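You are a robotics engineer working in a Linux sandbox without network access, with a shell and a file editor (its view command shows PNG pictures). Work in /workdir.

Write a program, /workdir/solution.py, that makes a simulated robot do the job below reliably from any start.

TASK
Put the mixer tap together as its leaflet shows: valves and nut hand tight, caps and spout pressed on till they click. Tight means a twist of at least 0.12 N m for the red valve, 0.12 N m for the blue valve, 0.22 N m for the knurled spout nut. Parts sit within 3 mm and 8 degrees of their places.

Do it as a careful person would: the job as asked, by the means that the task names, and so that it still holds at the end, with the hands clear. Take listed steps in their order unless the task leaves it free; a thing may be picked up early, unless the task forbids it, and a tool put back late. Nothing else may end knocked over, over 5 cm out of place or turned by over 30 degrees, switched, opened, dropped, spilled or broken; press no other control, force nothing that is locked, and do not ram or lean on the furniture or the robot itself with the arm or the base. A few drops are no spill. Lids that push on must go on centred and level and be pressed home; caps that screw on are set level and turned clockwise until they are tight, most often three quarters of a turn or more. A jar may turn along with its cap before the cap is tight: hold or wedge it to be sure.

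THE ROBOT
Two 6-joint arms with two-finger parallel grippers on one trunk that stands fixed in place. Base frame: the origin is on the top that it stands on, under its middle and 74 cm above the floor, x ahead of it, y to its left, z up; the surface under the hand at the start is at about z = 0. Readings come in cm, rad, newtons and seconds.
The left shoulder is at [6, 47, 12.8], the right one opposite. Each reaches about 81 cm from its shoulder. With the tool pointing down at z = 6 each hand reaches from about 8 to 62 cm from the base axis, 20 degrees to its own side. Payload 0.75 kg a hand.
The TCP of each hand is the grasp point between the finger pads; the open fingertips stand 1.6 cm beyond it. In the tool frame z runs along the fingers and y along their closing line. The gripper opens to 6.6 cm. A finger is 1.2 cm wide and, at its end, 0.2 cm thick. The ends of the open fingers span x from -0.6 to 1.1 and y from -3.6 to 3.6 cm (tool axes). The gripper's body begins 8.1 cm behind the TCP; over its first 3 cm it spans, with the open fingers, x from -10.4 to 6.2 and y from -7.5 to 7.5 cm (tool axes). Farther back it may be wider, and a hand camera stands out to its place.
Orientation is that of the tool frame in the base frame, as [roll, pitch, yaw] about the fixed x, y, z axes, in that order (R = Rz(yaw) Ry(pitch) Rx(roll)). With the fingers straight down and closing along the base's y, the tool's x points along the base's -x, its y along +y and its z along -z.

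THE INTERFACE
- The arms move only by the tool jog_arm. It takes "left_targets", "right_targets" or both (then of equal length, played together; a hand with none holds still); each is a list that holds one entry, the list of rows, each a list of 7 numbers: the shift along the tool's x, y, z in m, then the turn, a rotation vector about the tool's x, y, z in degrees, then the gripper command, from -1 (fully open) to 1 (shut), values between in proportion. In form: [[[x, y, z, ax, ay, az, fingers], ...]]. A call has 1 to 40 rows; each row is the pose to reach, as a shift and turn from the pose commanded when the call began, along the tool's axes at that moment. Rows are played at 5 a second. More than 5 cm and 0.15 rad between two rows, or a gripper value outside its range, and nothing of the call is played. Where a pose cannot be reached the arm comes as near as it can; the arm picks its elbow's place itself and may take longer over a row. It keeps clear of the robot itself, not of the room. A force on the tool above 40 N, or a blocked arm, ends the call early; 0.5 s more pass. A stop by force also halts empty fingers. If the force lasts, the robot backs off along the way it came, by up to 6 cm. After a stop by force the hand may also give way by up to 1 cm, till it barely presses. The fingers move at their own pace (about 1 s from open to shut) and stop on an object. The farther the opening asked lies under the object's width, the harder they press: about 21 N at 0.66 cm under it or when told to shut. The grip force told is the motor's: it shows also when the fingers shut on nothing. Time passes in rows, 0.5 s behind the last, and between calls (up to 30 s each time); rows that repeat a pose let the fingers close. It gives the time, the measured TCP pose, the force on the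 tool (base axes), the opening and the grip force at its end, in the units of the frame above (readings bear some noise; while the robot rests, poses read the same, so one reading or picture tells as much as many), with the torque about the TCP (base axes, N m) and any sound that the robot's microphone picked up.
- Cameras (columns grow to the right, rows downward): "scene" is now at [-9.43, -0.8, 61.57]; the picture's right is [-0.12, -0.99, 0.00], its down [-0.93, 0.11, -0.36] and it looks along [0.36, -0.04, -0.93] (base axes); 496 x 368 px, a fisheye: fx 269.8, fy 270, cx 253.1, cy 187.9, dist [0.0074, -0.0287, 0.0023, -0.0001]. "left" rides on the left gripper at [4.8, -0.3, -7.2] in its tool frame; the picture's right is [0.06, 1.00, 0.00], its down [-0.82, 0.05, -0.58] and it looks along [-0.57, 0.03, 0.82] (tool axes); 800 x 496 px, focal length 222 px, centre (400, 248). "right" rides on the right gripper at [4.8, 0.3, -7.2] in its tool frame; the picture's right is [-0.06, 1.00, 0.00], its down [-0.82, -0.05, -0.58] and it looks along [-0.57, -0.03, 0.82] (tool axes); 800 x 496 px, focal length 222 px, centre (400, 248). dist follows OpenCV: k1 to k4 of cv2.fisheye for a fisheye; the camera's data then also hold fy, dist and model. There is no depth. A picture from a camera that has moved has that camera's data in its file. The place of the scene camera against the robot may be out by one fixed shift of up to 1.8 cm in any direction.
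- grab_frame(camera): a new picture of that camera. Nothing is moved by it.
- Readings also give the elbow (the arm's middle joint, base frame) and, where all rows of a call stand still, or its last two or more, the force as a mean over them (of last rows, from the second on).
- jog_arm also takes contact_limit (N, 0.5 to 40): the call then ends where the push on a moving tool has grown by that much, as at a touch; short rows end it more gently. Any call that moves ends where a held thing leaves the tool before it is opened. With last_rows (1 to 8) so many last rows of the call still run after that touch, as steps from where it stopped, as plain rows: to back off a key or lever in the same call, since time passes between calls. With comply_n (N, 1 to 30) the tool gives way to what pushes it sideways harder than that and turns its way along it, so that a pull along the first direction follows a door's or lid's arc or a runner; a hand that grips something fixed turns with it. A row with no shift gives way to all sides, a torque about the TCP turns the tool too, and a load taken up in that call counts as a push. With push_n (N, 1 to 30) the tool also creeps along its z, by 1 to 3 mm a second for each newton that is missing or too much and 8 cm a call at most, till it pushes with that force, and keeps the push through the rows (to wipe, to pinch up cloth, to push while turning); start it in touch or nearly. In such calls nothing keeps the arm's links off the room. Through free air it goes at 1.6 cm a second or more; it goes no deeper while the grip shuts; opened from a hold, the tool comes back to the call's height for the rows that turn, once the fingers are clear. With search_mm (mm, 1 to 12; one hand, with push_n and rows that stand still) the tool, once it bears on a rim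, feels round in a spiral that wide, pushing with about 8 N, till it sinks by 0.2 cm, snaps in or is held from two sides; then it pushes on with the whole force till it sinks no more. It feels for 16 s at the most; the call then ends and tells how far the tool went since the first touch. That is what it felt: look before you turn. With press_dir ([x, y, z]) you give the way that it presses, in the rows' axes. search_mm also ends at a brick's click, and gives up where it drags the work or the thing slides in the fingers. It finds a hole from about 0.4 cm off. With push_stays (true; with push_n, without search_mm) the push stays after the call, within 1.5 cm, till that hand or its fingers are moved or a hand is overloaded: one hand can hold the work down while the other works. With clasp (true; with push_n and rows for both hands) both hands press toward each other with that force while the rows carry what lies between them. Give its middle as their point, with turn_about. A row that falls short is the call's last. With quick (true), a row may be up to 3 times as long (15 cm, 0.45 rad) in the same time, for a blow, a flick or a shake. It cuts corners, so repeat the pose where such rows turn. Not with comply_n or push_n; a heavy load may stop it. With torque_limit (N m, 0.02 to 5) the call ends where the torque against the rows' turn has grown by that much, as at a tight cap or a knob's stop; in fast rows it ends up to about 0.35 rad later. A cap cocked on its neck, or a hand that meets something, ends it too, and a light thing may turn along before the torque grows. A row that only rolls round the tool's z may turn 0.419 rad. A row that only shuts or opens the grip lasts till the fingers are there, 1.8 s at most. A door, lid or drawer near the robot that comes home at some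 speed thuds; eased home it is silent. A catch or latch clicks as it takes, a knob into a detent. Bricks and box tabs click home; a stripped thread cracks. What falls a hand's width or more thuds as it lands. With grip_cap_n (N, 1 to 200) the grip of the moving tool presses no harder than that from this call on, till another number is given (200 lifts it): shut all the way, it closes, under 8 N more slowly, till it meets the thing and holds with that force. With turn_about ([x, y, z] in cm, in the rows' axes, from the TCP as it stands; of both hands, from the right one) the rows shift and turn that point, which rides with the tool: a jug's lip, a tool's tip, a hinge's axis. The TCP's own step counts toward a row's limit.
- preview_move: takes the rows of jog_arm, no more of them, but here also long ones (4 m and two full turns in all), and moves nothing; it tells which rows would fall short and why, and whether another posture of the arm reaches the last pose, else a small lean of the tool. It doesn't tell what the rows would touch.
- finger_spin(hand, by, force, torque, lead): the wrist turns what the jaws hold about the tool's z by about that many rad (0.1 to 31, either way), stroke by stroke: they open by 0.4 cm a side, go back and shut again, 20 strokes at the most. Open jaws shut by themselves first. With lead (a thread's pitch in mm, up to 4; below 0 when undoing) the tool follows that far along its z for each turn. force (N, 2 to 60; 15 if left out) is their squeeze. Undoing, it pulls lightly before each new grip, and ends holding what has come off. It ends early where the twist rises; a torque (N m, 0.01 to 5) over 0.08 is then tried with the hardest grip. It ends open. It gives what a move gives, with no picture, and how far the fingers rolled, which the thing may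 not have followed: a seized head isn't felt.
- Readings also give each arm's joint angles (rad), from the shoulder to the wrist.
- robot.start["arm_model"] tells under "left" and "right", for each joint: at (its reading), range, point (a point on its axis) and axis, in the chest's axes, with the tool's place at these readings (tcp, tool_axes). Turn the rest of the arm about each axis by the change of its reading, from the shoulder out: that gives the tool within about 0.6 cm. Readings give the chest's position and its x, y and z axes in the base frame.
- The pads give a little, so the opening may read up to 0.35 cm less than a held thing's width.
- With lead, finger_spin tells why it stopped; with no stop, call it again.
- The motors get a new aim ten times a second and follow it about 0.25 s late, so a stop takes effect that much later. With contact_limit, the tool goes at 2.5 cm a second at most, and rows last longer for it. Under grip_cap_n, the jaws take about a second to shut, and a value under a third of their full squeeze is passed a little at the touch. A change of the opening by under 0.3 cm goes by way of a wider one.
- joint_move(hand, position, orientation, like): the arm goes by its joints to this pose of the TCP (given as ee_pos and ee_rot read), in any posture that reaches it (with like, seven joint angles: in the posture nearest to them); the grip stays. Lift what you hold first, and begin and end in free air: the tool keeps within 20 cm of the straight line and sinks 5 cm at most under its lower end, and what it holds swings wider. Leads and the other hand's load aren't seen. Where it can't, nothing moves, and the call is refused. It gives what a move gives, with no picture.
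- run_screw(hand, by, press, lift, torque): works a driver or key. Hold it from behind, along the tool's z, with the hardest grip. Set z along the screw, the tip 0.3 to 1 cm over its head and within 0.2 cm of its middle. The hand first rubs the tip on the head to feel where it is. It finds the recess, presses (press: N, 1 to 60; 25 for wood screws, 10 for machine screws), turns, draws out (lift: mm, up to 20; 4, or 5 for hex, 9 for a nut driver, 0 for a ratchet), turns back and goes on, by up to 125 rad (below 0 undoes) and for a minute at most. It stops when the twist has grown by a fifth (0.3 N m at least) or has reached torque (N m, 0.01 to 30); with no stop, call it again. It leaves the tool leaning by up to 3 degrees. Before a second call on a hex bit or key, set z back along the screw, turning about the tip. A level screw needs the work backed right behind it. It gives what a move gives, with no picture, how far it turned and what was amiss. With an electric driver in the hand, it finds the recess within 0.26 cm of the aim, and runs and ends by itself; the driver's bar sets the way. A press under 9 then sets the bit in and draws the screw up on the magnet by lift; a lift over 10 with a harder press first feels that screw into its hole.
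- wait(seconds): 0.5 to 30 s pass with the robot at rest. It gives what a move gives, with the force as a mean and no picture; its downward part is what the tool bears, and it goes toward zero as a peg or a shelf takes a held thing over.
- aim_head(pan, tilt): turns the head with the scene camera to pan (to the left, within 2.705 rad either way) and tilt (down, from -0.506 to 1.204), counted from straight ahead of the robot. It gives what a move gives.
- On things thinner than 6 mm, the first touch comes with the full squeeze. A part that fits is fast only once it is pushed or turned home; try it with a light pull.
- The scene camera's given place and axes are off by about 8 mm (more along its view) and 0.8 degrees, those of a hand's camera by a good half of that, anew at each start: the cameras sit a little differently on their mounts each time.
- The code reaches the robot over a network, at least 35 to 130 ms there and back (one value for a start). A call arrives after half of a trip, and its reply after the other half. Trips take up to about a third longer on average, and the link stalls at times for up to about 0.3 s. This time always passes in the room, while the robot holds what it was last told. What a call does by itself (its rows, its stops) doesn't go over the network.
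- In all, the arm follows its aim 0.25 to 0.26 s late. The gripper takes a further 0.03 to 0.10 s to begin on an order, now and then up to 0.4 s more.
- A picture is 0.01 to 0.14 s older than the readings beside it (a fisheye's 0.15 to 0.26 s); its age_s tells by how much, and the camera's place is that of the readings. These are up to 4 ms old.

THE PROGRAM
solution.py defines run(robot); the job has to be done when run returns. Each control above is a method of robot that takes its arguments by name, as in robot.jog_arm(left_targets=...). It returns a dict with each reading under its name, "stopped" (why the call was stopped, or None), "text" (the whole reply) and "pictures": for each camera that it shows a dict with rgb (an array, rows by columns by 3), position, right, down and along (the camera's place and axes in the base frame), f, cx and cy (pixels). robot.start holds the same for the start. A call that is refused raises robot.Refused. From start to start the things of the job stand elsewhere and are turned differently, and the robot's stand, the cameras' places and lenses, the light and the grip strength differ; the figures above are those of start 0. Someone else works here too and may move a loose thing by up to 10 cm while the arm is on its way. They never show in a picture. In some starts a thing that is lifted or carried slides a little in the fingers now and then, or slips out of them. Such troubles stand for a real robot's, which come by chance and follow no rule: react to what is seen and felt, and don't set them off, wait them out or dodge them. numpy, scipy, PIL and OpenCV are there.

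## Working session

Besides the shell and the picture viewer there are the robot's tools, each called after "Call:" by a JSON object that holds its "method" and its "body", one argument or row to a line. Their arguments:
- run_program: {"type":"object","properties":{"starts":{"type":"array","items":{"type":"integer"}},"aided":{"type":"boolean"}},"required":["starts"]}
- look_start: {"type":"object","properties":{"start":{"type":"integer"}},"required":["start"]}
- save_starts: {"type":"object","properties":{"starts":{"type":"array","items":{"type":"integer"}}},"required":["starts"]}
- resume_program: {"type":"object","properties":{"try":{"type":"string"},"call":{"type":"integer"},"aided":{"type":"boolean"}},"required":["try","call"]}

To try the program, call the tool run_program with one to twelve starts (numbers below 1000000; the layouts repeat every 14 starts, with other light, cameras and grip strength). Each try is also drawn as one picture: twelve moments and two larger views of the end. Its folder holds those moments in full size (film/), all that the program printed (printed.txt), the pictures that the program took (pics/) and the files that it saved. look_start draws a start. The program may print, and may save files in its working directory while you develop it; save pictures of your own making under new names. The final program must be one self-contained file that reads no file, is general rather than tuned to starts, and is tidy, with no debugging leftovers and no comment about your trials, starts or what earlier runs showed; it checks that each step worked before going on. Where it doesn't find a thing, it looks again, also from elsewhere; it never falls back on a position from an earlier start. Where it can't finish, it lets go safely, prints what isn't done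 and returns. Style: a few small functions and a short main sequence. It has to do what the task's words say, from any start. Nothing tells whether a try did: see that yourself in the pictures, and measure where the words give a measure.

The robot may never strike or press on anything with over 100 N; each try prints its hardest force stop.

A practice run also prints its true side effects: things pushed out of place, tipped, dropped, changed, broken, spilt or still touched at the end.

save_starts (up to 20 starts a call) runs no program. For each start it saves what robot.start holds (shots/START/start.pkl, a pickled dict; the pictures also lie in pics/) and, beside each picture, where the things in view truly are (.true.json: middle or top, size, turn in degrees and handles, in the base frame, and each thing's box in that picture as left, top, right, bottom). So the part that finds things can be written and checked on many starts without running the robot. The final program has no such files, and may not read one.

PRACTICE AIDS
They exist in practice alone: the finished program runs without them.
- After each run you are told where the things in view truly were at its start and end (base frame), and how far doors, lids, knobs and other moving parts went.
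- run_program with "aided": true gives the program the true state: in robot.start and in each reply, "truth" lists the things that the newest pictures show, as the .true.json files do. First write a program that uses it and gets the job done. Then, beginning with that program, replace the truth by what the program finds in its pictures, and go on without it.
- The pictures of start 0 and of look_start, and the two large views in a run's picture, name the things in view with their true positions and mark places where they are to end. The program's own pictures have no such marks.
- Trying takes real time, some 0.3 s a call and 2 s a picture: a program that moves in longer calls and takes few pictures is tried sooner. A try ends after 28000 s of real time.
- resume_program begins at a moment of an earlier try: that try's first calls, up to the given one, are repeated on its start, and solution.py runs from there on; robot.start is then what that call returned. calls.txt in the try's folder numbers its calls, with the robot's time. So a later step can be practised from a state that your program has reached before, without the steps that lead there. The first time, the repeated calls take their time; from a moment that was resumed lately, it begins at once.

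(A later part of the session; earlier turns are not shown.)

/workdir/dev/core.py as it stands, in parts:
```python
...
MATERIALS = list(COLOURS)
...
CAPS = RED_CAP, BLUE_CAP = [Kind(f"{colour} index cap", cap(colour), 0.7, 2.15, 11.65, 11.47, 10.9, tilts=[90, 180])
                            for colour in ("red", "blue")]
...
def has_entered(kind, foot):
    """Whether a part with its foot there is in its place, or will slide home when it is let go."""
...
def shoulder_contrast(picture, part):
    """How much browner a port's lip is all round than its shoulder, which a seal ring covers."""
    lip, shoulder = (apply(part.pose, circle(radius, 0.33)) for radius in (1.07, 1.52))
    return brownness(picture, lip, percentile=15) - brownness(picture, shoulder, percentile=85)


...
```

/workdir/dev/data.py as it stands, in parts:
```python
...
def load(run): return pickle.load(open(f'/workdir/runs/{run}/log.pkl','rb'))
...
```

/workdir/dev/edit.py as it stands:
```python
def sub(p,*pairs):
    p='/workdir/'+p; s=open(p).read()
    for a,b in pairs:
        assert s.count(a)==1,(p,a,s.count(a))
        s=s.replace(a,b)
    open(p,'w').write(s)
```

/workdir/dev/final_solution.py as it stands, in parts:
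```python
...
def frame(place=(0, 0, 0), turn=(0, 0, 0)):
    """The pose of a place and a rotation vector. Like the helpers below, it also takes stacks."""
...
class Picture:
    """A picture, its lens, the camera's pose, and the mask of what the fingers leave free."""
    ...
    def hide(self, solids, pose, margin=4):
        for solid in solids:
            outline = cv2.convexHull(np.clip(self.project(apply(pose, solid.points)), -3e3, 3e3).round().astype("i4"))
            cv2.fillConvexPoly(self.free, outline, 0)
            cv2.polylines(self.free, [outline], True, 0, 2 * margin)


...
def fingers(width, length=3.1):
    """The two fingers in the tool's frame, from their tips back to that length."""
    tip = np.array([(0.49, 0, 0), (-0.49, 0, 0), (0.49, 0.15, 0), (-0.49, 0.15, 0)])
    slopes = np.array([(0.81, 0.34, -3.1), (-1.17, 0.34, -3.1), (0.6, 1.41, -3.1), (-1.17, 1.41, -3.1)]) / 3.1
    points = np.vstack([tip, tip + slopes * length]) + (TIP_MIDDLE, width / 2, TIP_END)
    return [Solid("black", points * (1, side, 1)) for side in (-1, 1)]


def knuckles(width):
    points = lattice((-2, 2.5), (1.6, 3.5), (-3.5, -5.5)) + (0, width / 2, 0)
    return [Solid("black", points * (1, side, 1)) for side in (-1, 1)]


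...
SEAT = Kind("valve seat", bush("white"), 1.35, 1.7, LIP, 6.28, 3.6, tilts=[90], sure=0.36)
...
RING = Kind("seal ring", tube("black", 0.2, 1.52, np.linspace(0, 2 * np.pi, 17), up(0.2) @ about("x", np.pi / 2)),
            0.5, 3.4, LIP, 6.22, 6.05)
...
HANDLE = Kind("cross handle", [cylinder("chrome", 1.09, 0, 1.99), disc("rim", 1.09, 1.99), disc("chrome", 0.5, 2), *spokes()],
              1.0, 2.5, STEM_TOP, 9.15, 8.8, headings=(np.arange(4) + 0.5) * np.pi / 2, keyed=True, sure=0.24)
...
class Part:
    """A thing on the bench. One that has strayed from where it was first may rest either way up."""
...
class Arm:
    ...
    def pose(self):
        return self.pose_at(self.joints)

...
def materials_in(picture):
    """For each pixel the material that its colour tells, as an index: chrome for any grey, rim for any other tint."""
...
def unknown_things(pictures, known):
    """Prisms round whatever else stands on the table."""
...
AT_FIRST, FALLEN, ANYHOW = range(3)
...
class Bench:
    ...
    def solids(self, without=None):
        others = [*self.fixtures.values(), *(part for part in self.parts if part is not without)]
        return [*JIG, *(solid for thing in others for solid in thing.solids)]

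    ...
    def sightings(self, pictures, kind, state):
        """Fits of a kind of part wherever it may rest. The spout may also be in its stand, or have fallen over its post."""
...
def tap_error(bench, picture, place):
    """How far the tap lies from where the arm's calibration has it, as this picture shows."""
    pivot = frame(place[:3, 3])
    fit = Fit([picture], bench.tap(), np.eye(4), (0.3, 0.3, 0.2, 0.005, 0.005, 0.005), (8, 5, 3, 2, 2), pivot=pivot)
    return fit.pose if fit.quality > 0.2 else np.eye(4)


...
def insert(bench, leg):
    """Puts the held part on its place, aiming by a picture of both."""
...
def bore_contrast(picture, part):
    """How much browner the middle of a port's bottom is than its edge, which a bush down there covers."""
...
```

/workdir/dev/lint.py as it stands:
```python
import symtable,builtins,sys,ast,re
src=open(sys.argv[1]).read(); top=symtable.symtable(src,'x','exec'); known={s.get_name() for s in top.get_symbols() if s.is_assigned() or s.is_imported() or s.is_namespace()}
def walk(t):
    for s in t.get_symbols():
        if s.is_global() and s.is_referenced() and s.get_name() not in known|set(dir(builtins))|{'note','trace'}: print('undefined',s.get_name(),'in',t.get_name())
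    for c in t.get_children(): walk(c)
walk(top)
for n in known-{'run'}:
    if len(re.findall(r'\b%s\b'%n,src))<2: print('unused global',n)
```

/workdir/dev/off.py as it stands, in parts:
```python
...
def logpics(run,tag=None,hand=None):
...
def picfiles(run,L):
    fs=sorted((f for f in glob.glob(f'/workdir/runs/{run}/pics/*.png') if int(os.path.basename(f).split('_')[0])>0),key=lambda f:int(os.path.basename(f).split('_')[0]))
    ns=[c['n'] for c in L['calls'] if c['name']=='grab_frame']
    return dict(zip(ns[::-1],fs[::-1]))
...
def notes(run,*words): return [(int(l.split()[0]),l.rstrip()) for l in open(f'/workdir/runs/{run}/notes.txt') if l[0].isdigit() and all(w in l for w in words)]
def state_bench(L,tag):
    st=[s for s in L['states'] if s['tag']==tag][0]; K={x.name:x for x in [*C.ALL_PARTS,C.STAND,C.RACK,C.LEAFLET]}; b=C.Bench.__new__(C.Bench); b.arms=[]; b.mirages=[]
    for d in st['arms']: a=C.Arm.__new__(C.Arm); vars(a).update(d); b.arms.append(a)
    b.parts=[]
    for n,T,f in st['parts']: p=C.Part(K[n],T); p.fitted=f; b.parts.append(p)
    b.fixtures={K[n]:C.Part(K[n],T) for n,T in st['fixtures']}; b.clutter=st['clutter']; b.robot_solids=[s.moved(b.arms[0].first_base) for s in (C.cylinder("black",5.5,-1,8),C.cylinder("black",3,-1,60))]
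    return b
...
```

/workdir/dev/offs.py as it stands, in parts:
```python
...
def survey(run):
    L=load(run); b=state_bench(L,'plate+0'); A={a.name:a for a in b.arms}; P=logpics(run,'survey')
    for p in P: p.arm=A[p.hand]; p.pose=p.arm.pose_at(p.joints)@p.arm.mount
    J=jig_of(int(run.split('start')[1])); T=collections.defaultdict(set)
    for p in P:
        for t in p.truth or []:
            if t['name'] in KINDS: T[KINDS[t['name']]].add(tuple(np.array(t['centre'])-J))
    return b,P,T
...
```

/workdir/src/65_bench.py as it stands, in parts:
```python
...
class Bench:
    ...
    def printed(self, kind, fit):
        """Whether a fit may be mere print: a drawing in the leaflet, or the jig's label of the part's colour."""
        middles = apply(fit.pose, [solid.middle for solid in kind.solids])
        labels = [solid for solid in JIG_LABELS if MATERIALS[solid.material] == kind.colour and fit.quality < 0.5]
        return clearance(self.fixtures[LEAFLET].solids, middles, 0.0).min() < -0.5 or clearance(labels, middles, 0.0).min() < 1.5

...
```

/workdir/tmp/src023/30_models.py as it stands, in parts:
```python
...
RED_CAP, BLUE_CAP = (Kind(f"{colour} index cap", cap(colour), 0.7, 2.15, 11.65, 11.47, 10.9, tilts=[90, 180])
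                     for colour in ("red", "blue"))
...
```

View /workdir/tmp/clut.png

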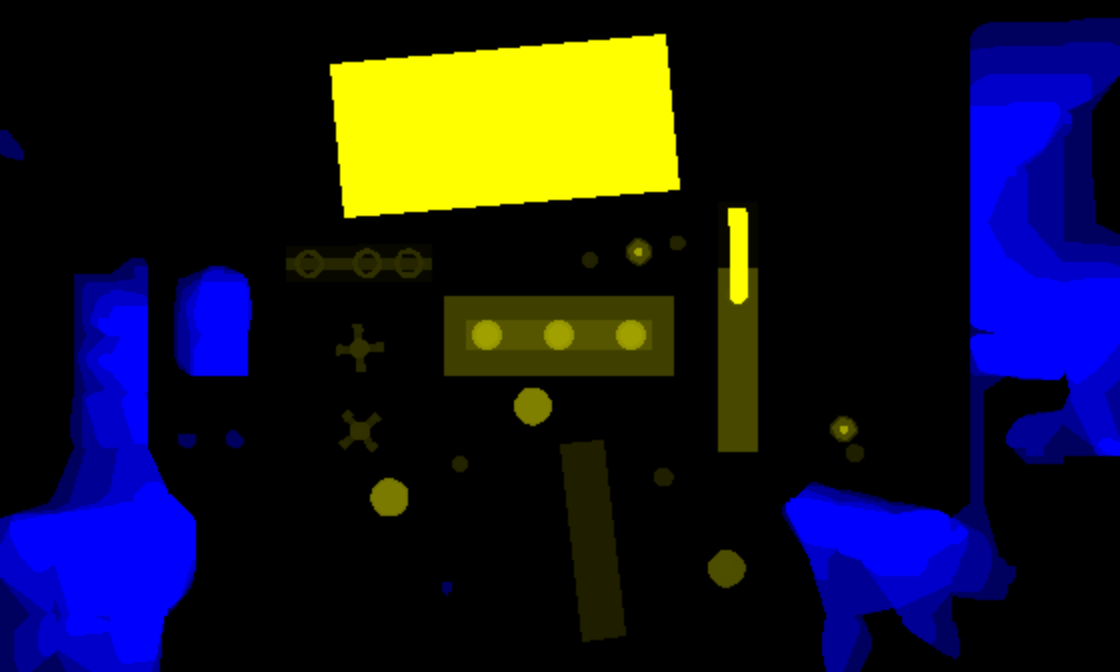

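```bash
cd /workdir/dev; export OMP_NUM_THREADS=1 OPENBLAS_NUM_THREADS=1; cat > /tmp/chk.py <<'EOF'
import sys; sys.path.insert(0,"/workdir/dev")
from offs import *
def pics_before(run,tag,word=': seen '):
    L=load(run); N=[n for n,l in notes(run,word) if f' {tag}:' in l]; PP={p['n']:p for p in L['pics']}; files=picfiles(run,L); b=state_bench(L,tag); out=[]
    for n in [m for m in sorted(PP) if m<=N[0]][-2:]:
        dd=PP[n]; p=Picture({**dd['data'],'rgb':cv2.imread(files[n])[:,:,::-1].copy()}); p.pose=dd['pose']; p.hide(fingers(dd['width'],8)+knuckles(dd['width']),dd['tool'],3)
        p.pose=inv(tap_error(b,p,frame((0,int(tag[-2:]),6.05))))@p.pose; out.append(p)
    return out
for run in '025_start130','025_start126':
    print(run,'ring',[round(shoulder_contrast(p,Part(RING,frame((0,9,6.05)))),2) for p in pics_before(run,'ring+9')],
      'bare',[round(shoulder_contrast(p,Part(RING,frame((0,9,6.05)))),2) for p in pics_before(run,'seat+9')],
      'bore',[round(bore_contrast(p,Part(SEAT,frame((0,9,3.6)))),2) for p in pics_before(run,'seat+9')],[l for n,l in notes(run,'seat+9: bore')][:1])
print([has_entered(k,np.array(f)) for k,f in [(RING,(0,0,6.3)),(RING,(.1,0,6.3)),(RING,(.1,0,6.2)),(HANDLE,(0,0,10)),(HANDLE,(0,0,11)),(RED_CAP,(.2,0,11.3)),(RED_CAP,(0,0,11.3)),(SEAT,(0,0,6.16)),(SEAT,(0,0,6.06))]])
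# the search that took the label for the cap
run='025_start128'; L=load(run); b,P,T=survey(run)
for p in P: p.materials=materials_in(p)
cl=unknown_things(P,b.solids()); b=state_bench(L,'cap-9'); b.clutter=cl; b.parts=[p for p in b.parts if p.kind is not BLUE_CAP]
for lo,hi in (663,678),(693,707),(792,956):
    Q=[p for p in logpics(run,'cap-9') if lo<p.n<=hi][:40]
    for p in Q: p.materials=materials_in(p)
    print(lo,len(Q),[(round(f.quality,2),f.pose[:3,3].round(1).tolist()) for f in sorted(b.sightings(Q,BLUE_CAP,FALLEN),key=lambda f:-f.quality)[:3]],flush=True)
EOF
(timeout 400 python3 /tmp/chk.py & timeout 400 python3 offs.py 025_start128 025_start125 025_start132; wait); cd ..; cat dev/final.sh; dev/final.sh && awk 'length>130' dev/final_solution.py | wc -l; grep -n -e "note(" -e "trace(" dev/final_solution.py; python3 dev/lint.py 2>&1 | tail -3
```

```text
025_start130 ring [np.float64(0.51), np.float64(-0.64)] bare [np.float64(-0.8), np.float64(-0.28)] bore [nan, np.float64(0.67)] ['134 232s seat+9: bore 0.90 0.20']
025_start126 ring [np.float64(0.63), np.float64(0.86)] bare [np.float64(-0.32), np.float64(-0.1)] bore [np.float64(0.64), np.float64(0.66)] ['135 239s seat+9: bore 0.88 0.23']
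[np.True_, np.False_, True, np.True_, np.False_, np.False_, np.True_, np.False_, True]
663 6 [(np.float64(0.65), [-14.9, -36.9, 0.1]), (np.float64(0.45), [-14.9, -37.0, 1.2]), (np.float64(0.35), [-14.8, -36.7, 1.0])]
693 6 [(np.float64(0.29), [-1.7, -11.4, 3.8]), (np.float64(0.23), [-1.4, -11.0, 4.8]), (np.float64(0.22), [-1.7, -11.4, 5.1])]
792 40 [(np.float64(0.66), [-14.9, -37.0, 0.1]), (np.float64(0.53), [-14.8, -37.1, 1.0]), (np.float64(0.52), [-4.6, -8.2, 3.5])]
025_start128 57s missing [] wrong [] fixtures [0.01 0.   0.01] cap 0.14/0.10
025_start125 64s missing [] wrong [] fixtures [0.1  0.01 0.05] plate 0.20/0.17
025_start132 56s missing [] wrong [] fixtures [0.03 0.   0.09] plate 0.17/0.16 handle 0.31/0.21
#!/bin/bash
# builds the self-contained program
cd /workdir && cat src/*.py | grep -vE '^\s+(note|trace)\(' > dev/final_solution.py && python -c "import ast;ast.parse(open('dev/final_solution.py').read())" && python dev/lint.py dev/final_solution.py && wc -l dev/final_solution.py && ! grep -nE '\b(note|trace)\(' dev/final_solution.py
1736 dev/final_solution.py
0
    src=open(sys.argv[1]).read(); top=symtable.symtable(src,'x','exec'); known={s.get_name() for s in top.get_symbols() if s.is_assigned() or s.is_imported() or s.is_namespace()}
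             ~~~~~~~~^^^
IndexError: list index out of range
```

```bash
cd /workdir && cat > /tmp/e4.py <<'EOF'
import sys; sys.path.insert(0,'/workdir/dev')
from edit import sub
sub('src/65_bench.py',
 ("or the jig's label of the part's colour.","or the jig's label of a cap's colour."),
 ('if MATERIALS[solid.material] == kind.colour and fit.quality < 0.5]','if kind in CAPS and MATERIALS[solid.material] == kind.colour]'))
EOF
python3 /tmp/e4.py && ./build.sh; sed -n '/STEP seal ring 9/,/TROUBLE/p' runs/025_start130/notes.txt | grep -e tap -e seen | cut -c1-120; cat > /tmp/age.py <<'EOF'
import sys; sys.path.insert(0,"/workdir/dev")
from off import *
import json
run='025_start130'; L=load(run); files=picfiles(run,L)
print(len(files),sum(c['name']=='grab_frame' for c in L['calls']))
for d in L['pics']:
    if 205<d['n']<230:
        j=json.load(open(files[d['n']][:-4]+'.json')); c=L['calls'][d['n']]['r']; b=L['calls'][d['n']-1]
        print(d['n'],os.path.basename(files[d['n']]),j['position'],np.round(d['data']['position'],2),d['data'].get('age_s'),c.get('left_ee_pos'),b['r']['left_ee_pos'],len(b['kw']['left_targets'][0]))
EOF
python3 /tmp/age.py; cat runs/02[15]_start*/notes.txt | awk '/: tap /{print $5}' | sort -n | awk '{a[NR]=$1} END{print NR,a[1],a[int(NR*.002)+1],a[int(NR*.01)],a[int(NR*.05)],a[int(NR*.5)]}'; grep -H ": tap 0.[012]" runs/02[15]_start*/notes.txt | cut -c6-90 | head -30
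```

```text
1757 dev/core.py
198 317s ring+9: tap 0.42 386 [0.07 0.00 0.04]
211 332s ring+9: tap 0.45 635 [-0.05 0.03 0.02]
213 334s ring+9: tap 0.09 497 [0.00 0.01 0.00]
213 334s ring+9: seen 0.27 [0.01 -0.05 -0.10 0.59 -0.62 0.00] | true [0.00 0.00 6.10] tilt 0 yaw -123.00
215 335s ring+9: tap 0.48 508 [0.07 -0.05 -0.00]
217 336s ring+9: tap 0.09 590 [-0.01 0.04 0.10]
217 336s ring+9: seen 0.25 [-0.04 -0.07 -0.06 11.68 -15.69 -0.40] | true [0.00 0.00 6.10] tilt 0 yaw -123.00
868 868
211 242_left.png [34.15, 10.41, 17.85] [34.15 10.41 17.85] 0.045 None [37.42, 7.63, 10.38] 5
213 244_left.png [38.08, 6.54, 17.51] [38.08  6.54 17.51] 0.024 None [41.29, 4.11, 10.03] 3
215 246_left.png [37.62, 6.78, 19.73] [37.62  6.78 19.73] 0.04 None [40.97, 4.05, 12.23] 1
217 249_left.png [35.16, 9.21, 19.85] [35.16  9.21 19.85] 0.045 None [38.59, 6.49, 12.38] 2
221 253_left.png [34.38, 10.44, 17.99] [34.38 10.44 17.99] 0.032 None [37.63, 7.79, 10.53] 5
223 255_left.png [37.77, 6.63, 17.59] [37.77  6.63 17.59] 0.036 None [41.05, 4.06, 10.12] 3
225 257_left.png [37.8, 6.76, 19.75] [37.8   6.76 19.75] 0.038 None [41.09, 4.09, 12.15] 1
227 259_left.png [35.31, 9.3, 19.53] [35.31  9.3  19.53] 0.047 None [38.75, 6.59, 11.95] 2
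229 261_left.png [38.01, 6.0, 22.28] [38.01  6.   22.28] 0.044 None [41.48, 2.21, 15.83] 6
1259 0.00 0.00 0.10 0.39 0.49
021_start44/notes.txt:97 193s plate+0: tap 0.00 0 [0.00 0.00 0.00]
021_start46/notes.txt:180 300s limiter+0: tap 0.14 900 [0.01 0.03 -0.07]
021_start46/notes.txt:182 301s limiter+0: tap 0.22 798 [0.46 -0.15 -0.49]
021_start46/notes.txt:223 352s ring+9: tap 0.13 674 [-0.00 0.00 0.10]
021_start46/notes.txt:603 970s handle+9: tap 0.12 477 [-0.10 -0.14 0.01]
021_start47/notes.txt:113 218s plate+0: tap 0.00 0 [0.00 0.00 0.00]
021_start49/notes.txt:112 209s plate+0: tap 0.00 0 [0.00 0.00 0.00]
021_start51/notes.txt:96 187s plate+0: tap 0.00 0 [0.00 0.00 0.00]
025_start116/notes.txt:183 304s limiter+0: tap 0.29 776 [0.27 -0.06 0.15]
025_start116/notes.txt:187 306s limiter+0: tap 0.24 845 [-0.16 -0.08 0.04]
025_start124/notes.txt:96 194s plate+0: tap 0.00 0 [0.00 0.00 0.00]
025_start130/notes.txt:178 293s limiter+0: tap 0.16 890 [-0.15 0.02 0.03]
025_start130/notes.txt:213 334s ring+9: tap 0.09 497 [0.00 0.01 0.00]
025_start130/notes.txt:217 336s ring+9: tap 0.09 590 [-0.01 0.04 0.10]
025_start130/notes.txt:223 344s ring+9: tap 0.16 502 [-0.21 0.04 -0.25]
025_start130/notes.txt:227 346s ring+9: tap 0.14 589 [-0.18 0.08 0.07]
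025_start130/notes.txt:401 722s ring+9: tap 0.22 661 [0.31 -0.02 0.02]
025_start130/notes.txt:1492 2112s ring+9: tap 0.11 459 [-0.09 0.08 -0.01]
025_start130/notes.txt:1502 2124s ring+9: tap 0.13 498 [-0.21 0.01 0.17]
025_start130/notes.txt:1506 2126s ring+9: tap 0.09 459 [0.14 -0.06 0.01]
025_start130/notes.txt:1512 2133s ring+9: tap 0.07 505 [0.03 -0.03 0.13]
025_start130/notes.txt:1516 2136s ring+9: tap 0.09 462 [0.05 -0.02 -0.09]
025_start130/notes.txt:1752 2643s ring+9: tap 0.07 492 [-0.11 -0.02 -0.04]
025_start130/notes.txt:1756 2645s ring+9: tap 0.10 469 [0.05 0.05 -0.02]
```

```bash
cd /workdir && ls src runs | head -80 && wc -l src/*.py && cat build.sh dev/final.sh
```

```text
runs:
003_start0
004_start0
005_start0
005_start1
005_start2
006_start0
006_start10
006_start2
006_start3
006_start4
006_start7
007_start0
008_start11
008_start13
008_start3
008_start8
009_start11
009_start13
009_start3
009_start8
010_start0
010_start1
010_start10
010_start12
010_start13
010_start2
010_start4
010_start5
010_start6
010_start7
010_start8
010_start9
011_start12
011_start4
011_start9
012_start13
012_start4
013_start13
013_start2
013_start4
013_start7
014_start0
014_start2
014_start4
014_start5
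014_start7
014_start9
015_start0
015_start1
015_start10
015_start11
015_start12
015_start13
015_start2
015_start3
015_start5
015_start6
015_start7
015_start8
020_start28
020_start29
020_start30
020_start32
020_start33
020_start34
020_start36
020_start37
020_start38
020_start39
020_start40
020_start41
021_start42
021_start43
021_start44
021_start45
021_start46
021_start47
021_start48
021_start49
   75 src/10_geometry.py
  260 src/20_vision.py
  150 src/30_models.py
  195 src/40_arm.py
   83 src/50_calibration.py
  155 src/55_finding.py
  175 src/60_planning.py
  184 src/65_bench.py
  135 src/70_handling.py
  277 src/80_assembly.py
   68 src/90_main.py
 1757 total
#!/bin/bash
cd /workdir && cat src/*.py > dev/core.py && python -c "import sys; sys.path.insert(0,'dev'); import core" && wc -l dev/core.py
python dev/lint.py dev/core.py
#!/bin/bash
# builds the self-contained program
cd /workdir && cat src/*.py | grep -vE '^\s+(note|trace)\(' > dev/final_solution.py && python -c "import ast;ast.parse(open('dev/final_solution.py').read())" && python dev/lint.py dev/final_solution.py && wc -l dev/final_solution.py && ! grep -nE '\b(note|trace)\(' dev/final_solution.py
```

```bash
cd /workdir && cat src/10_geometry.py src/40_arm.py src/50_calibration.py
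```

```text
"""Puts the mixer tap together as its leaflet shows. Lengths are in cm, angles in rad."""
import collections
import copy
import itertools

import cv2
import numpy as np
from numpy.linalg import inv, norm
from scipy import ndimage
from scipy.optimize import least_squares
from scipy.spatial import ConvexHull
from scipy.spatial.transform import Rotation


class Trouble(Exception):
    """A step that did not work."""


class Lost(Trouble):
    """A part that no search has found."""


# ---------------------------------------------------------------- geometry

def frame(place=(0, 0, 0), turn=(0, 0, 0)):
    """The pose of a place and a rotation vector. Like the helpers below, it also takes stacks."""
    place, turn = np.broadcast_arrays(np.asarray(place, float), np.asarray(turn, float))
    pose = np.zeros(place.shape[:-1] + (4, 4))
    pose[..., :3, :3] = Rotation.from_rotvec(turn.reshape(-1, 3).copy()).as_matrix().reshape(place.shape + (3,))
    pose[..., :3, 3] = place
    pose[..., 3, 3] = 1
    return pose


def about(axis, angle):
    return frame(turn=np.multiply.outer(angle, np.eye(3)["xyz".index(axis)]))


def up(height):
    return frame((0, 0, height))


def twist(vector):
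    return frame(vector[..., :3], vector[..., 3:6])


def untwist(pose):
    turn = Rotation.from_matrix(pose[..., :3, :3]).as_rotvec()
    return np.concatenate([pose[..., :3, 3], turn], -1)


def apply(pose, points):
    return np.asarray(points, float) @ np.swapaxes(pose[..., :3, :3], -1, -2) + pose[..., None, :3, 3]


def unit(vector):
    return vector / (norm(vector, axis=-1, keepdims=True) + 1e-12)


def heading(pose):
    return np.arctan2(pose[..., 1, 0], pose[..., 0, 0])


def wrap(angle, period=2 * np.pi):
    return (angle + period / 2) % period - period / 2


def lattice(*axes):
    return np.array(list(itertools.product(*axes)), float)


def pointing(place, yaw=0.0, lean=0.0):
    """A tool pose with the fingers down; a lean turns them towards the heading `yaw`."""
    return frame(place) @ about("z", yaw) @ about("y", np.pi - lean)


# ---------------------------------------------------------------- arms

UPPER_ARM, ELBOW_BEND, FOREARM, HAND = 30.586, 0.196, 30.0, 19.975
JOINT_LIMITS = np.array([(-3.0, 3.0), (-1.7, 1.2), (0.42, 3.0), (-3.0, 3.0), (0.25, 2.15), (-2.95, 2.95)])
JOINT_AT_REST = np.array([0.3, 0.6, 0.6, 1.5, 1.5, 2.0]) / 1000
WIDEST = 6.6
KEEP_OUT = np.array([(0, 3.3, -2.5, 14.9), (0, -3.3, -2.5, 14.9), (0, 3.4, -8.2, 16.8), (0, -3.4, -8.2, 16.8),
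                     (-5.8, 0, -17.2, 19.1)])


def sag(joints):
    """How far gravity pulls each joint past its command."""
    return np.array([0, 8 + 21 * np.sin(joints[1] + ELBOW_BEND), 7, 0, 0, 0]) / 1000


def friction(joints):
    """How far each joint trails its command while it moves."""
    return np.array([3, 12 + 8 * abs(np.sin(joints[1] + ELBOW_BEND)), 9, 3, 4.5, 4.5]) / 1000


class Arm:
    """One arm with its camera. Its poses are calibrated and given in the jig's frame."""

    def __init__(self, robot, name):
        self.robot, self.name = robot, name
        self.side = 1 if name == "left" else -1
        self.shoulder = np.array([6, 47 * self.side, 12.8])
        self.base, self.offsets, self.sounds = np.eye(4), np.zeros(6), ""
        self.read(robot.start)
        self.mount = inv(self.forward(self.joints)) @ Picture(robot.start["pictures"][name]).pose
        self.command, self.trend = self.joints - sag(self.joints) / 3, np.zeros(6)
        self.opening, self.parked, self.jig_views, self.failures = WIDEST, True, [], []
        self.part, self.hold, self.dropped = None, None, False

    def elbow(self, joints):
        turned = about("z", -self.side * joints[..., 0]) @ about("y", joints[..., 1] + ELBOW_BEND)
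        return frame(self.shoulder) @ turned @ up(UPPER_ARM)

    def forward(self, joints):
        q = np.moveaxis(joints, -1, 0)
        wrist = self.elbow(joints) @ about("y", q[2] - ELBOW_BEND) @ up(FOREARM)
        return wrist @ about("z", -self.side * q[3]) @ about("y", q[4]) @ about("z", -self.side * q[5]) @ up(HAND)

    def inverse(self, pose):
        x, y, z = np.moveaxis(pose[..., :3, 3] - HAND * pose[..., :3, 2] - self.shoulder, -1, 0)
        swing, rise, span = np.arctan2(y, x), np.arctan2(np.hypot(x, y), z), np.sqrt(x * x + y * y + z * z)
        excess = UPPER_ARM ** 2 - FOREARM ** 2
        upper = rise - np.arccos(np.minimum((span ** 2 + excess) / (2 * UPPER_ARM * span), 1))
        lower = rise + np.arccos(np.minimum((span ** 2 - excess) / (2 * FOREARM * span), 1))
        hand = about("y", -lower) @ about("z", -swing) @ pose
        return np.stack([-self.side * swing, upper - ELBOW_BEND, lower - upper + ELBOW_BEND,
                         -self.side * np.arctan2(hand[..., 1, 2], hand[..., 0, 2]), np.arccos(hand[..., 2, 2].clip(-1, 1)),
                         -self.side * np.arctan2(hand[..., 2, 1], -hand[..., 2, 0])], -1)

    def pose_at(self, joints):
        return self.base @ self.forward(joints + self.offsets)

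    def joints_for(self, pose):
        return self.inverse(inv(self.base) @ pose) - self.offsets

    def reaches(self, pose, slack=0.0):
        joints = self.joints_for(pose)
        return ((joints > JOINT_LIMITS[:, 0] - slack) & (joints < JOINT_LIMITS[:, 1] + slack)).all(-1)

    @property
    def pose(self):
        return self.pose_at(self.joints)

    def body_gap(self, poses):
        """How far the hand stays from the zone round the arm's foot that the robot keeps it out of."""
        foot = apply(self.base, [(*self.shoulder[:2], 2)])
        return (norm(apply(poses, KEEP_OUT[:, :3]) - foot, axis=-1) - KEEP_OUT[:, 3]).min(-1)

    def read(self, reply):
        turn = Rotation.from_euler("xyz", reply[f"{self.name}_ee_rot"]).as_rotvec()
        self.joints = self.inverse(frame(reply[f"{self.name}_ee_pos"], turn))
        self.width, self.time = reply[f"{self.name}_width"], reply["time"]
        self.force, self.torque = (np.array(reply[f"{self.name}_{key}"]) for key in ("contact_force", "wrist_torque"))
        self.sounds += str(reply.get("heard", ""))
        return reply

    def route(self, start, goal, step):
        """Joint angles from one set to another, the tool going round the shoulder at an even climb."""
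        ends = self.forward(np.array([start, goal]))
        places = ends[:, :3, 3] - self.shoulder
        polar = np.column_stack([np.hypot(*places.T[:2]), np.arctan2(*places.T[1::-1]), places[:, 2]])
        swing = abs(polar[1, 1] - polar[0, 1]) * polar[:, 0].max()
        turned = max(abs(goal - start)[3:].max(), norm(untwist(inv(ends[0]) @ ends[1])[3:]))
        count = int(max(np.hypot(swing, norm((polar[1] - polar[0])[::2])) / step, turned / 0.11)) + 1
        shares = np.arange(1, count + 1)[:, None] / count
        radius, angle, height = (polar[0] + shares * (polar[1] - polar[0])).T
        blend = start + shares * (goal - start)
        poses = self.forward(blend)
        poses[:, :3, 3] = np.column_stack([radius * np.cos(angle), radius * np.sin(angle), height]) + self.shoulder
        joints = self.inverse(poses)
        fine = ((joints > JOINT_LIMITS[:, 0] - 0.1) & (joints < JOINT_LIMITS[:, 1] + 0.04)).all()
        return joints if fine else blend

    def move(self, *poses, step=3.5, opening=None):
        """Goes through the poses in free air, pausing at each so as not to cut the corner."""
        self.opening = self.opening if opening is None else min(opening, WIDEST)
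        path = [self.joints]
        for pose in poses:
            if not self.reaches(pose, slack=0.05):
                raise Trouble(f"a place is out of the {self.name} arm's reach")
            path.extend([path[-1]] * 2 * (len(path) > 1) + [*self.route(path[-1], self.joints_for(pose), step)])
        stopped = self.follow(path[1:])
        if stopped:
            raise Trouble(f"the {self.name} arm was stopped on its way: {stopped}")

    def settle(self, pose):
        """A slow move that waits till the joints have caught up. A hand that pressed on something rises in several goes."""
        for _ in range(3):
            path = self.route(self.joints, self.joints_for(pose), 0.8)
            stopped = self.follow([*path, path[-1]])
            if stopped or self.pose[2, 3] > pose[2, 3] - 0.5:
                break
        return stopped

    def steer(self, pose, point):
        """The change of the shoulder's lift and of the wrist that puts the tool's point where the pose has it."""
        def misses(change):
            reached = self.pose_at(self.joints + np.insert(change, (0, 1), 0))
            return np.r_[(apply(reached, [point]) - apply(pose, [point]))[0], 10 * untwist(reached @ inv(pose))[5]]
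        return np.insert(least_squares(misses, np.zeros(4), method="lm").x, (0, 1), 0)

    def hop(self, pose, point):
        """Brings the tool's point down onto its place in the pose, and presses a little beyond.

        The joints stick, so the last stretch is left to the shoulder, with a trim by the wrist.
        """
        goal = self.joints_for(pose)
        down = np.eye(6)[1] / norm((inv(self.base) @ pose)[:2, 3] - self.shoulder[:2])
        self.settle(self.pose_at(goal - 1.4 * down))
        self.settle(self.pose_at(goal - 0.6 * down))
        for beyond, enough in (0.35, -0.2), (0.25, 0.1), (0.25, 0.1):
            end = self.joints + self.steer(pose, point) * (1, 1, 1, 0.6, 0.6, 0.6) + beyond * down
            self.follow([*np.linspace(self.joints, end, 4)[1:], end])
            if apply(self.pose - pose, [point])[0, 2] < enough or self.force[2] > 18:
                break

    def balls(self, joints, width, load=()):
        """Balls that fill the hand, its load and the forearm at these joint angles."""
        local, poses = np.vstack([hand_balls(width), *load]), self.pose_at(joints)
        elbow = (self.base @ self.elbow(joints + self.offsets))[..., None, :3, 3]
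        forearm = elbow + np.linspace(0, 0.85, 6)[:, None] * (apply(poses, [(0, 0, -HAND)]) - elbow)
        return np.concatenate([apply(poses, local[:, :3]), forearm], -2), np.r_[local[:, 3], np.full(6, 3.5)]

    def follow(self, path):
        """Goes through joint angles, each command led by what sag and friction will take; tells why it stopped."""
        commands, first, last = [self.command], self.joints, self.joints
        for joints in path:
            moving = abs(joints - last) > JOINT_AT_REST
            self.trend = np.where(moving, np.sign(joints - last), self.trend)
            command = np.where(moving, joints - sag(joints) + friction(joints) * self.trend, commands[-1])
            stride = untwist(inv(self.forward(commands[-1])) @ self.forward(command))
            rows = int(max(norm(stride[:3]) / 4.6, norm(stride[3:]) / 0.135)) + 1
            commands.extend(np.linspace(commands[-1], command, rows + 1)[1:])
            last = np.where(moving, joints, last)
        for start in range(0, len(commands) - 1, 23):
            poses = self.forward(np.array(commands[start:start + 24]))
            stopped = self.jog(untwist(inv(poses[0]) @ poses[1:]))["stopped"]
            if stopped:
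                self.command = self.joints - sag(self.joints)
                return stopped
        self.command = np.where(last != first, self.joints - sag(self.joints) + friction(self.joints) * self.trend, self.command)
        return None

    def jog(self, twists, **options):
        grip = 1 - 2 * self.opening / WIDEST
        rows = [[*row[:3] / 100, *np.degrees(row[3:]), grip] for row in np.array(twists, float)]
        reply = self.read(self.robot.jog_arm(**{f"{self.name}_targets": [np.array(rows).tolist()]}, **options))
        rest, play = self.joints - sag(self.joints), friction(self.joints) * ("push_n" not in options)
        self.command = rest + np.clip(self.command - rest, -play, play)
        if "left the tool" in str(reply["stopped"]):
            self.dropped = True
            raise Trouble(f"the {self.name} hand lost what it held")
        return reply

    def grip(self, opening):
        self.opening = min(opening, WIDEST)
        self.jog(np.zeros((1, 6)))

    def press(self, force, **options):
        """Pushes straight down, whichever way the hand leans."""
        self.jog(np.zeros((8, 6)), push_n=force, press_dir=(-self.pose[2, :3]).tolist(), **options)

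    def look(self):
        picture = Picture(self.robot.grab_frame(camera=self.name)["pictures"][self.name])
        picture.arm, picture.joints, picture.width = self, self.joints, self.width
        picture.pose = self.pose @ self.mount
        picture.hide(fingers(self.width, 8) + knuckles(self.width), self.pose, margin=3)
        return picture


# ---------------------------------------------------------------- calibration

JIG_PROBES = [("red", lattice([-4], np.linspace(7, 11, 6), [BOARD_TOP]), 3),
              ("blue", lattice([-4], np.linspace(-11, -7, 6), [BOARD_TOP]), 3),
              ("wood", lattice((-4.7, 4.4), np.linspace(-13.8, 13.8, 14), [BOARD_TOP]), 1),
              ("wood", lattice((-4, -1.3, 1.3, 4), (-13.8, 13.8), [BOARD_TOP]), 1),
              ("wood", lattice([-4], (-12, -6, 6, 12), [BOARD_TOP]), 1),
              ("table", lattice([5.6], np.linspace(-13.8, 13.8, 14), [BOARD_TOP]), 1),
              ("table", lattice([-5.7], np.linspace(-13.8, 13.8, 14), [0]), 1),
              ("table", lattice((-4, -1.3, 1.3, 4), (-15.6, 15.6), [1]), 1)]


def fit_jig(picture):
    masks = {colour: cv2.GaussianBlur(mask.astype("f4"), (0, 0), 1.5) for colour, mask in colour_masks(picture).items()}
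    peaks = []
    for yaw in np.radians(np.arange(-45, 46, 5)):
        poses = frame(lattice(np.arange(15, 60), np.arange(-35, 36), [0])) @ about("z", yaw)
        scores = sum(weight * sample(masks[colour], picture.project(apply(poses, points))).sum(1)
                     for colour, points, weight in JIG_PROBES)
        peaks.append((scores.max(), poses[scores.argmax()]))
    return Fit([picture], JIG, max(peaks, key=lambda peak: peak[0])[1], (1, 1, 0.7, 0.015, 0.015, 0.05), (4, 3, 2, 2))


def find_jig(robot):
    """The jig's pose in the base frame, as the scene camera sees it."""
    for pan, tilt in (0, 1.0), (-0.25, 0.85), (0.25, 1.1):
        robot.aim_head(pan=pan, tilt=tilt)
        fit = fit_jig(Picture(robot.grab_frame(camera="scene")["pictures"]["scene"]))
        note("jig", fit.quality, fit.pose[:3, 3])
        if fit.quality > 0.25:
            return frame(fit.pose[:3, 3] * (1, 1, 0)) @ about("z", heading(fit.pose))
    raise Trouble("the jig is not to be seen")


def calibrate_mount(arm):
    """Finds how the camera sits on the hand, from the open fingers in its picture."""
    picture = arm.look()
    picture.pose, picture.free[3:-3, 3:-3] = arm.mount, 1
    solids = fingers(picture.width)
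    points, normals, _ = visible_edges(picture, solids, np.eye(4), 3)
    points, normals = points[points[:, 2] > -1.2], normals[points[:, 2] > -1.2]
    outward = 0.12 * normals @ arm.mount[:3, :2].T
    probes = [("dark", points - outward, 1), ("light", points + outward, 1)]
    guess = colour_search(picture, probes, np.eye(4), np.array([0.5, 0.5, 0.5, 0, 0, 0]), np.eye(4))
    picture.free[int(picture.project(apply(guess, [(-1.3, 0, -1.2)]))[0, 1]):] = 0
    picture.hide(knuckles(picture.width), guess)
    fit = Fit([picture], solids, guess, (0.4, 0.4, 0.4, 0.008, 0.008, 0.008))
    if fit.quality > 0.45:
        arm.mount = inv(fit.pose) @ arm.mount
    note("mount", fit.quality)


def sight_jig(picture, solids):
    """Fits the jig in a hand camera's picture; a good fit also refines the arm's calibration."""
    arm = picture.arm
    tool = arm.pose_at(picture.joints)
    picture.pose = tool @ arm.mount
    spread = np.array([1.5, 1.5, 1, 0.06, 0.06, 0.06]) / (1 if len(arm.jig_views) < 3 else 3)
    for attempt in range(4):
        guess = colour_search(picture, JIG_PROBES, np.eye(4), spread, tool, attempt) if attempt else np.eye(4)
        fit = Fit([picture], solids, guess, spread, (10, 6, 4, 3, 2, 2), gap=4, pivot=tool)
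        if fit.quality > 0.42 and fit.count > 120:
            noise = inv(fit.information + 1e-3 * np.eye(6)) * 4 + np.diag([0.05] * 3 + [0.002] * 3) ** 2
            arm.jig_views.append((picture.joints, inv(fit.pose) @ tool, np.linalg.cholesky(inv(noise)).T))
            calibrate_arm(arm)
            return fit
    return None


def calibrate_arm(arm):
    """Solves for the joints' offsets and the base's pose that explain all views of the jig."""
    joints, seen, weights = map(np.array, zip(*arm.jig_views))
    spread = np.array([0.015, 0.015, 0.015, 0.05, 0.05, 0.05, 1.5, 1.5, 1, 0.003, 0.003, 0.015])

    def misses(errors):
        told = arm.first_base @ twist(errors[6:]) @ arm.forward(joints + errors[:6])
        scaled = np.einsum("nij,nj->ni", weights, untwist(inv(told) @ seen))
        return np.r_[(scaled / (1 + (scaled ** 2).sum(1, keepdims=True) / 20) ** 0.25).ravel(), errors / spread]

    errors = least_squares(misses, np.zeros(12), x_scale=spread).x
    arm.offsets, arm.base = errors[:6], arm.first_base @ twist(errors[6:])
```

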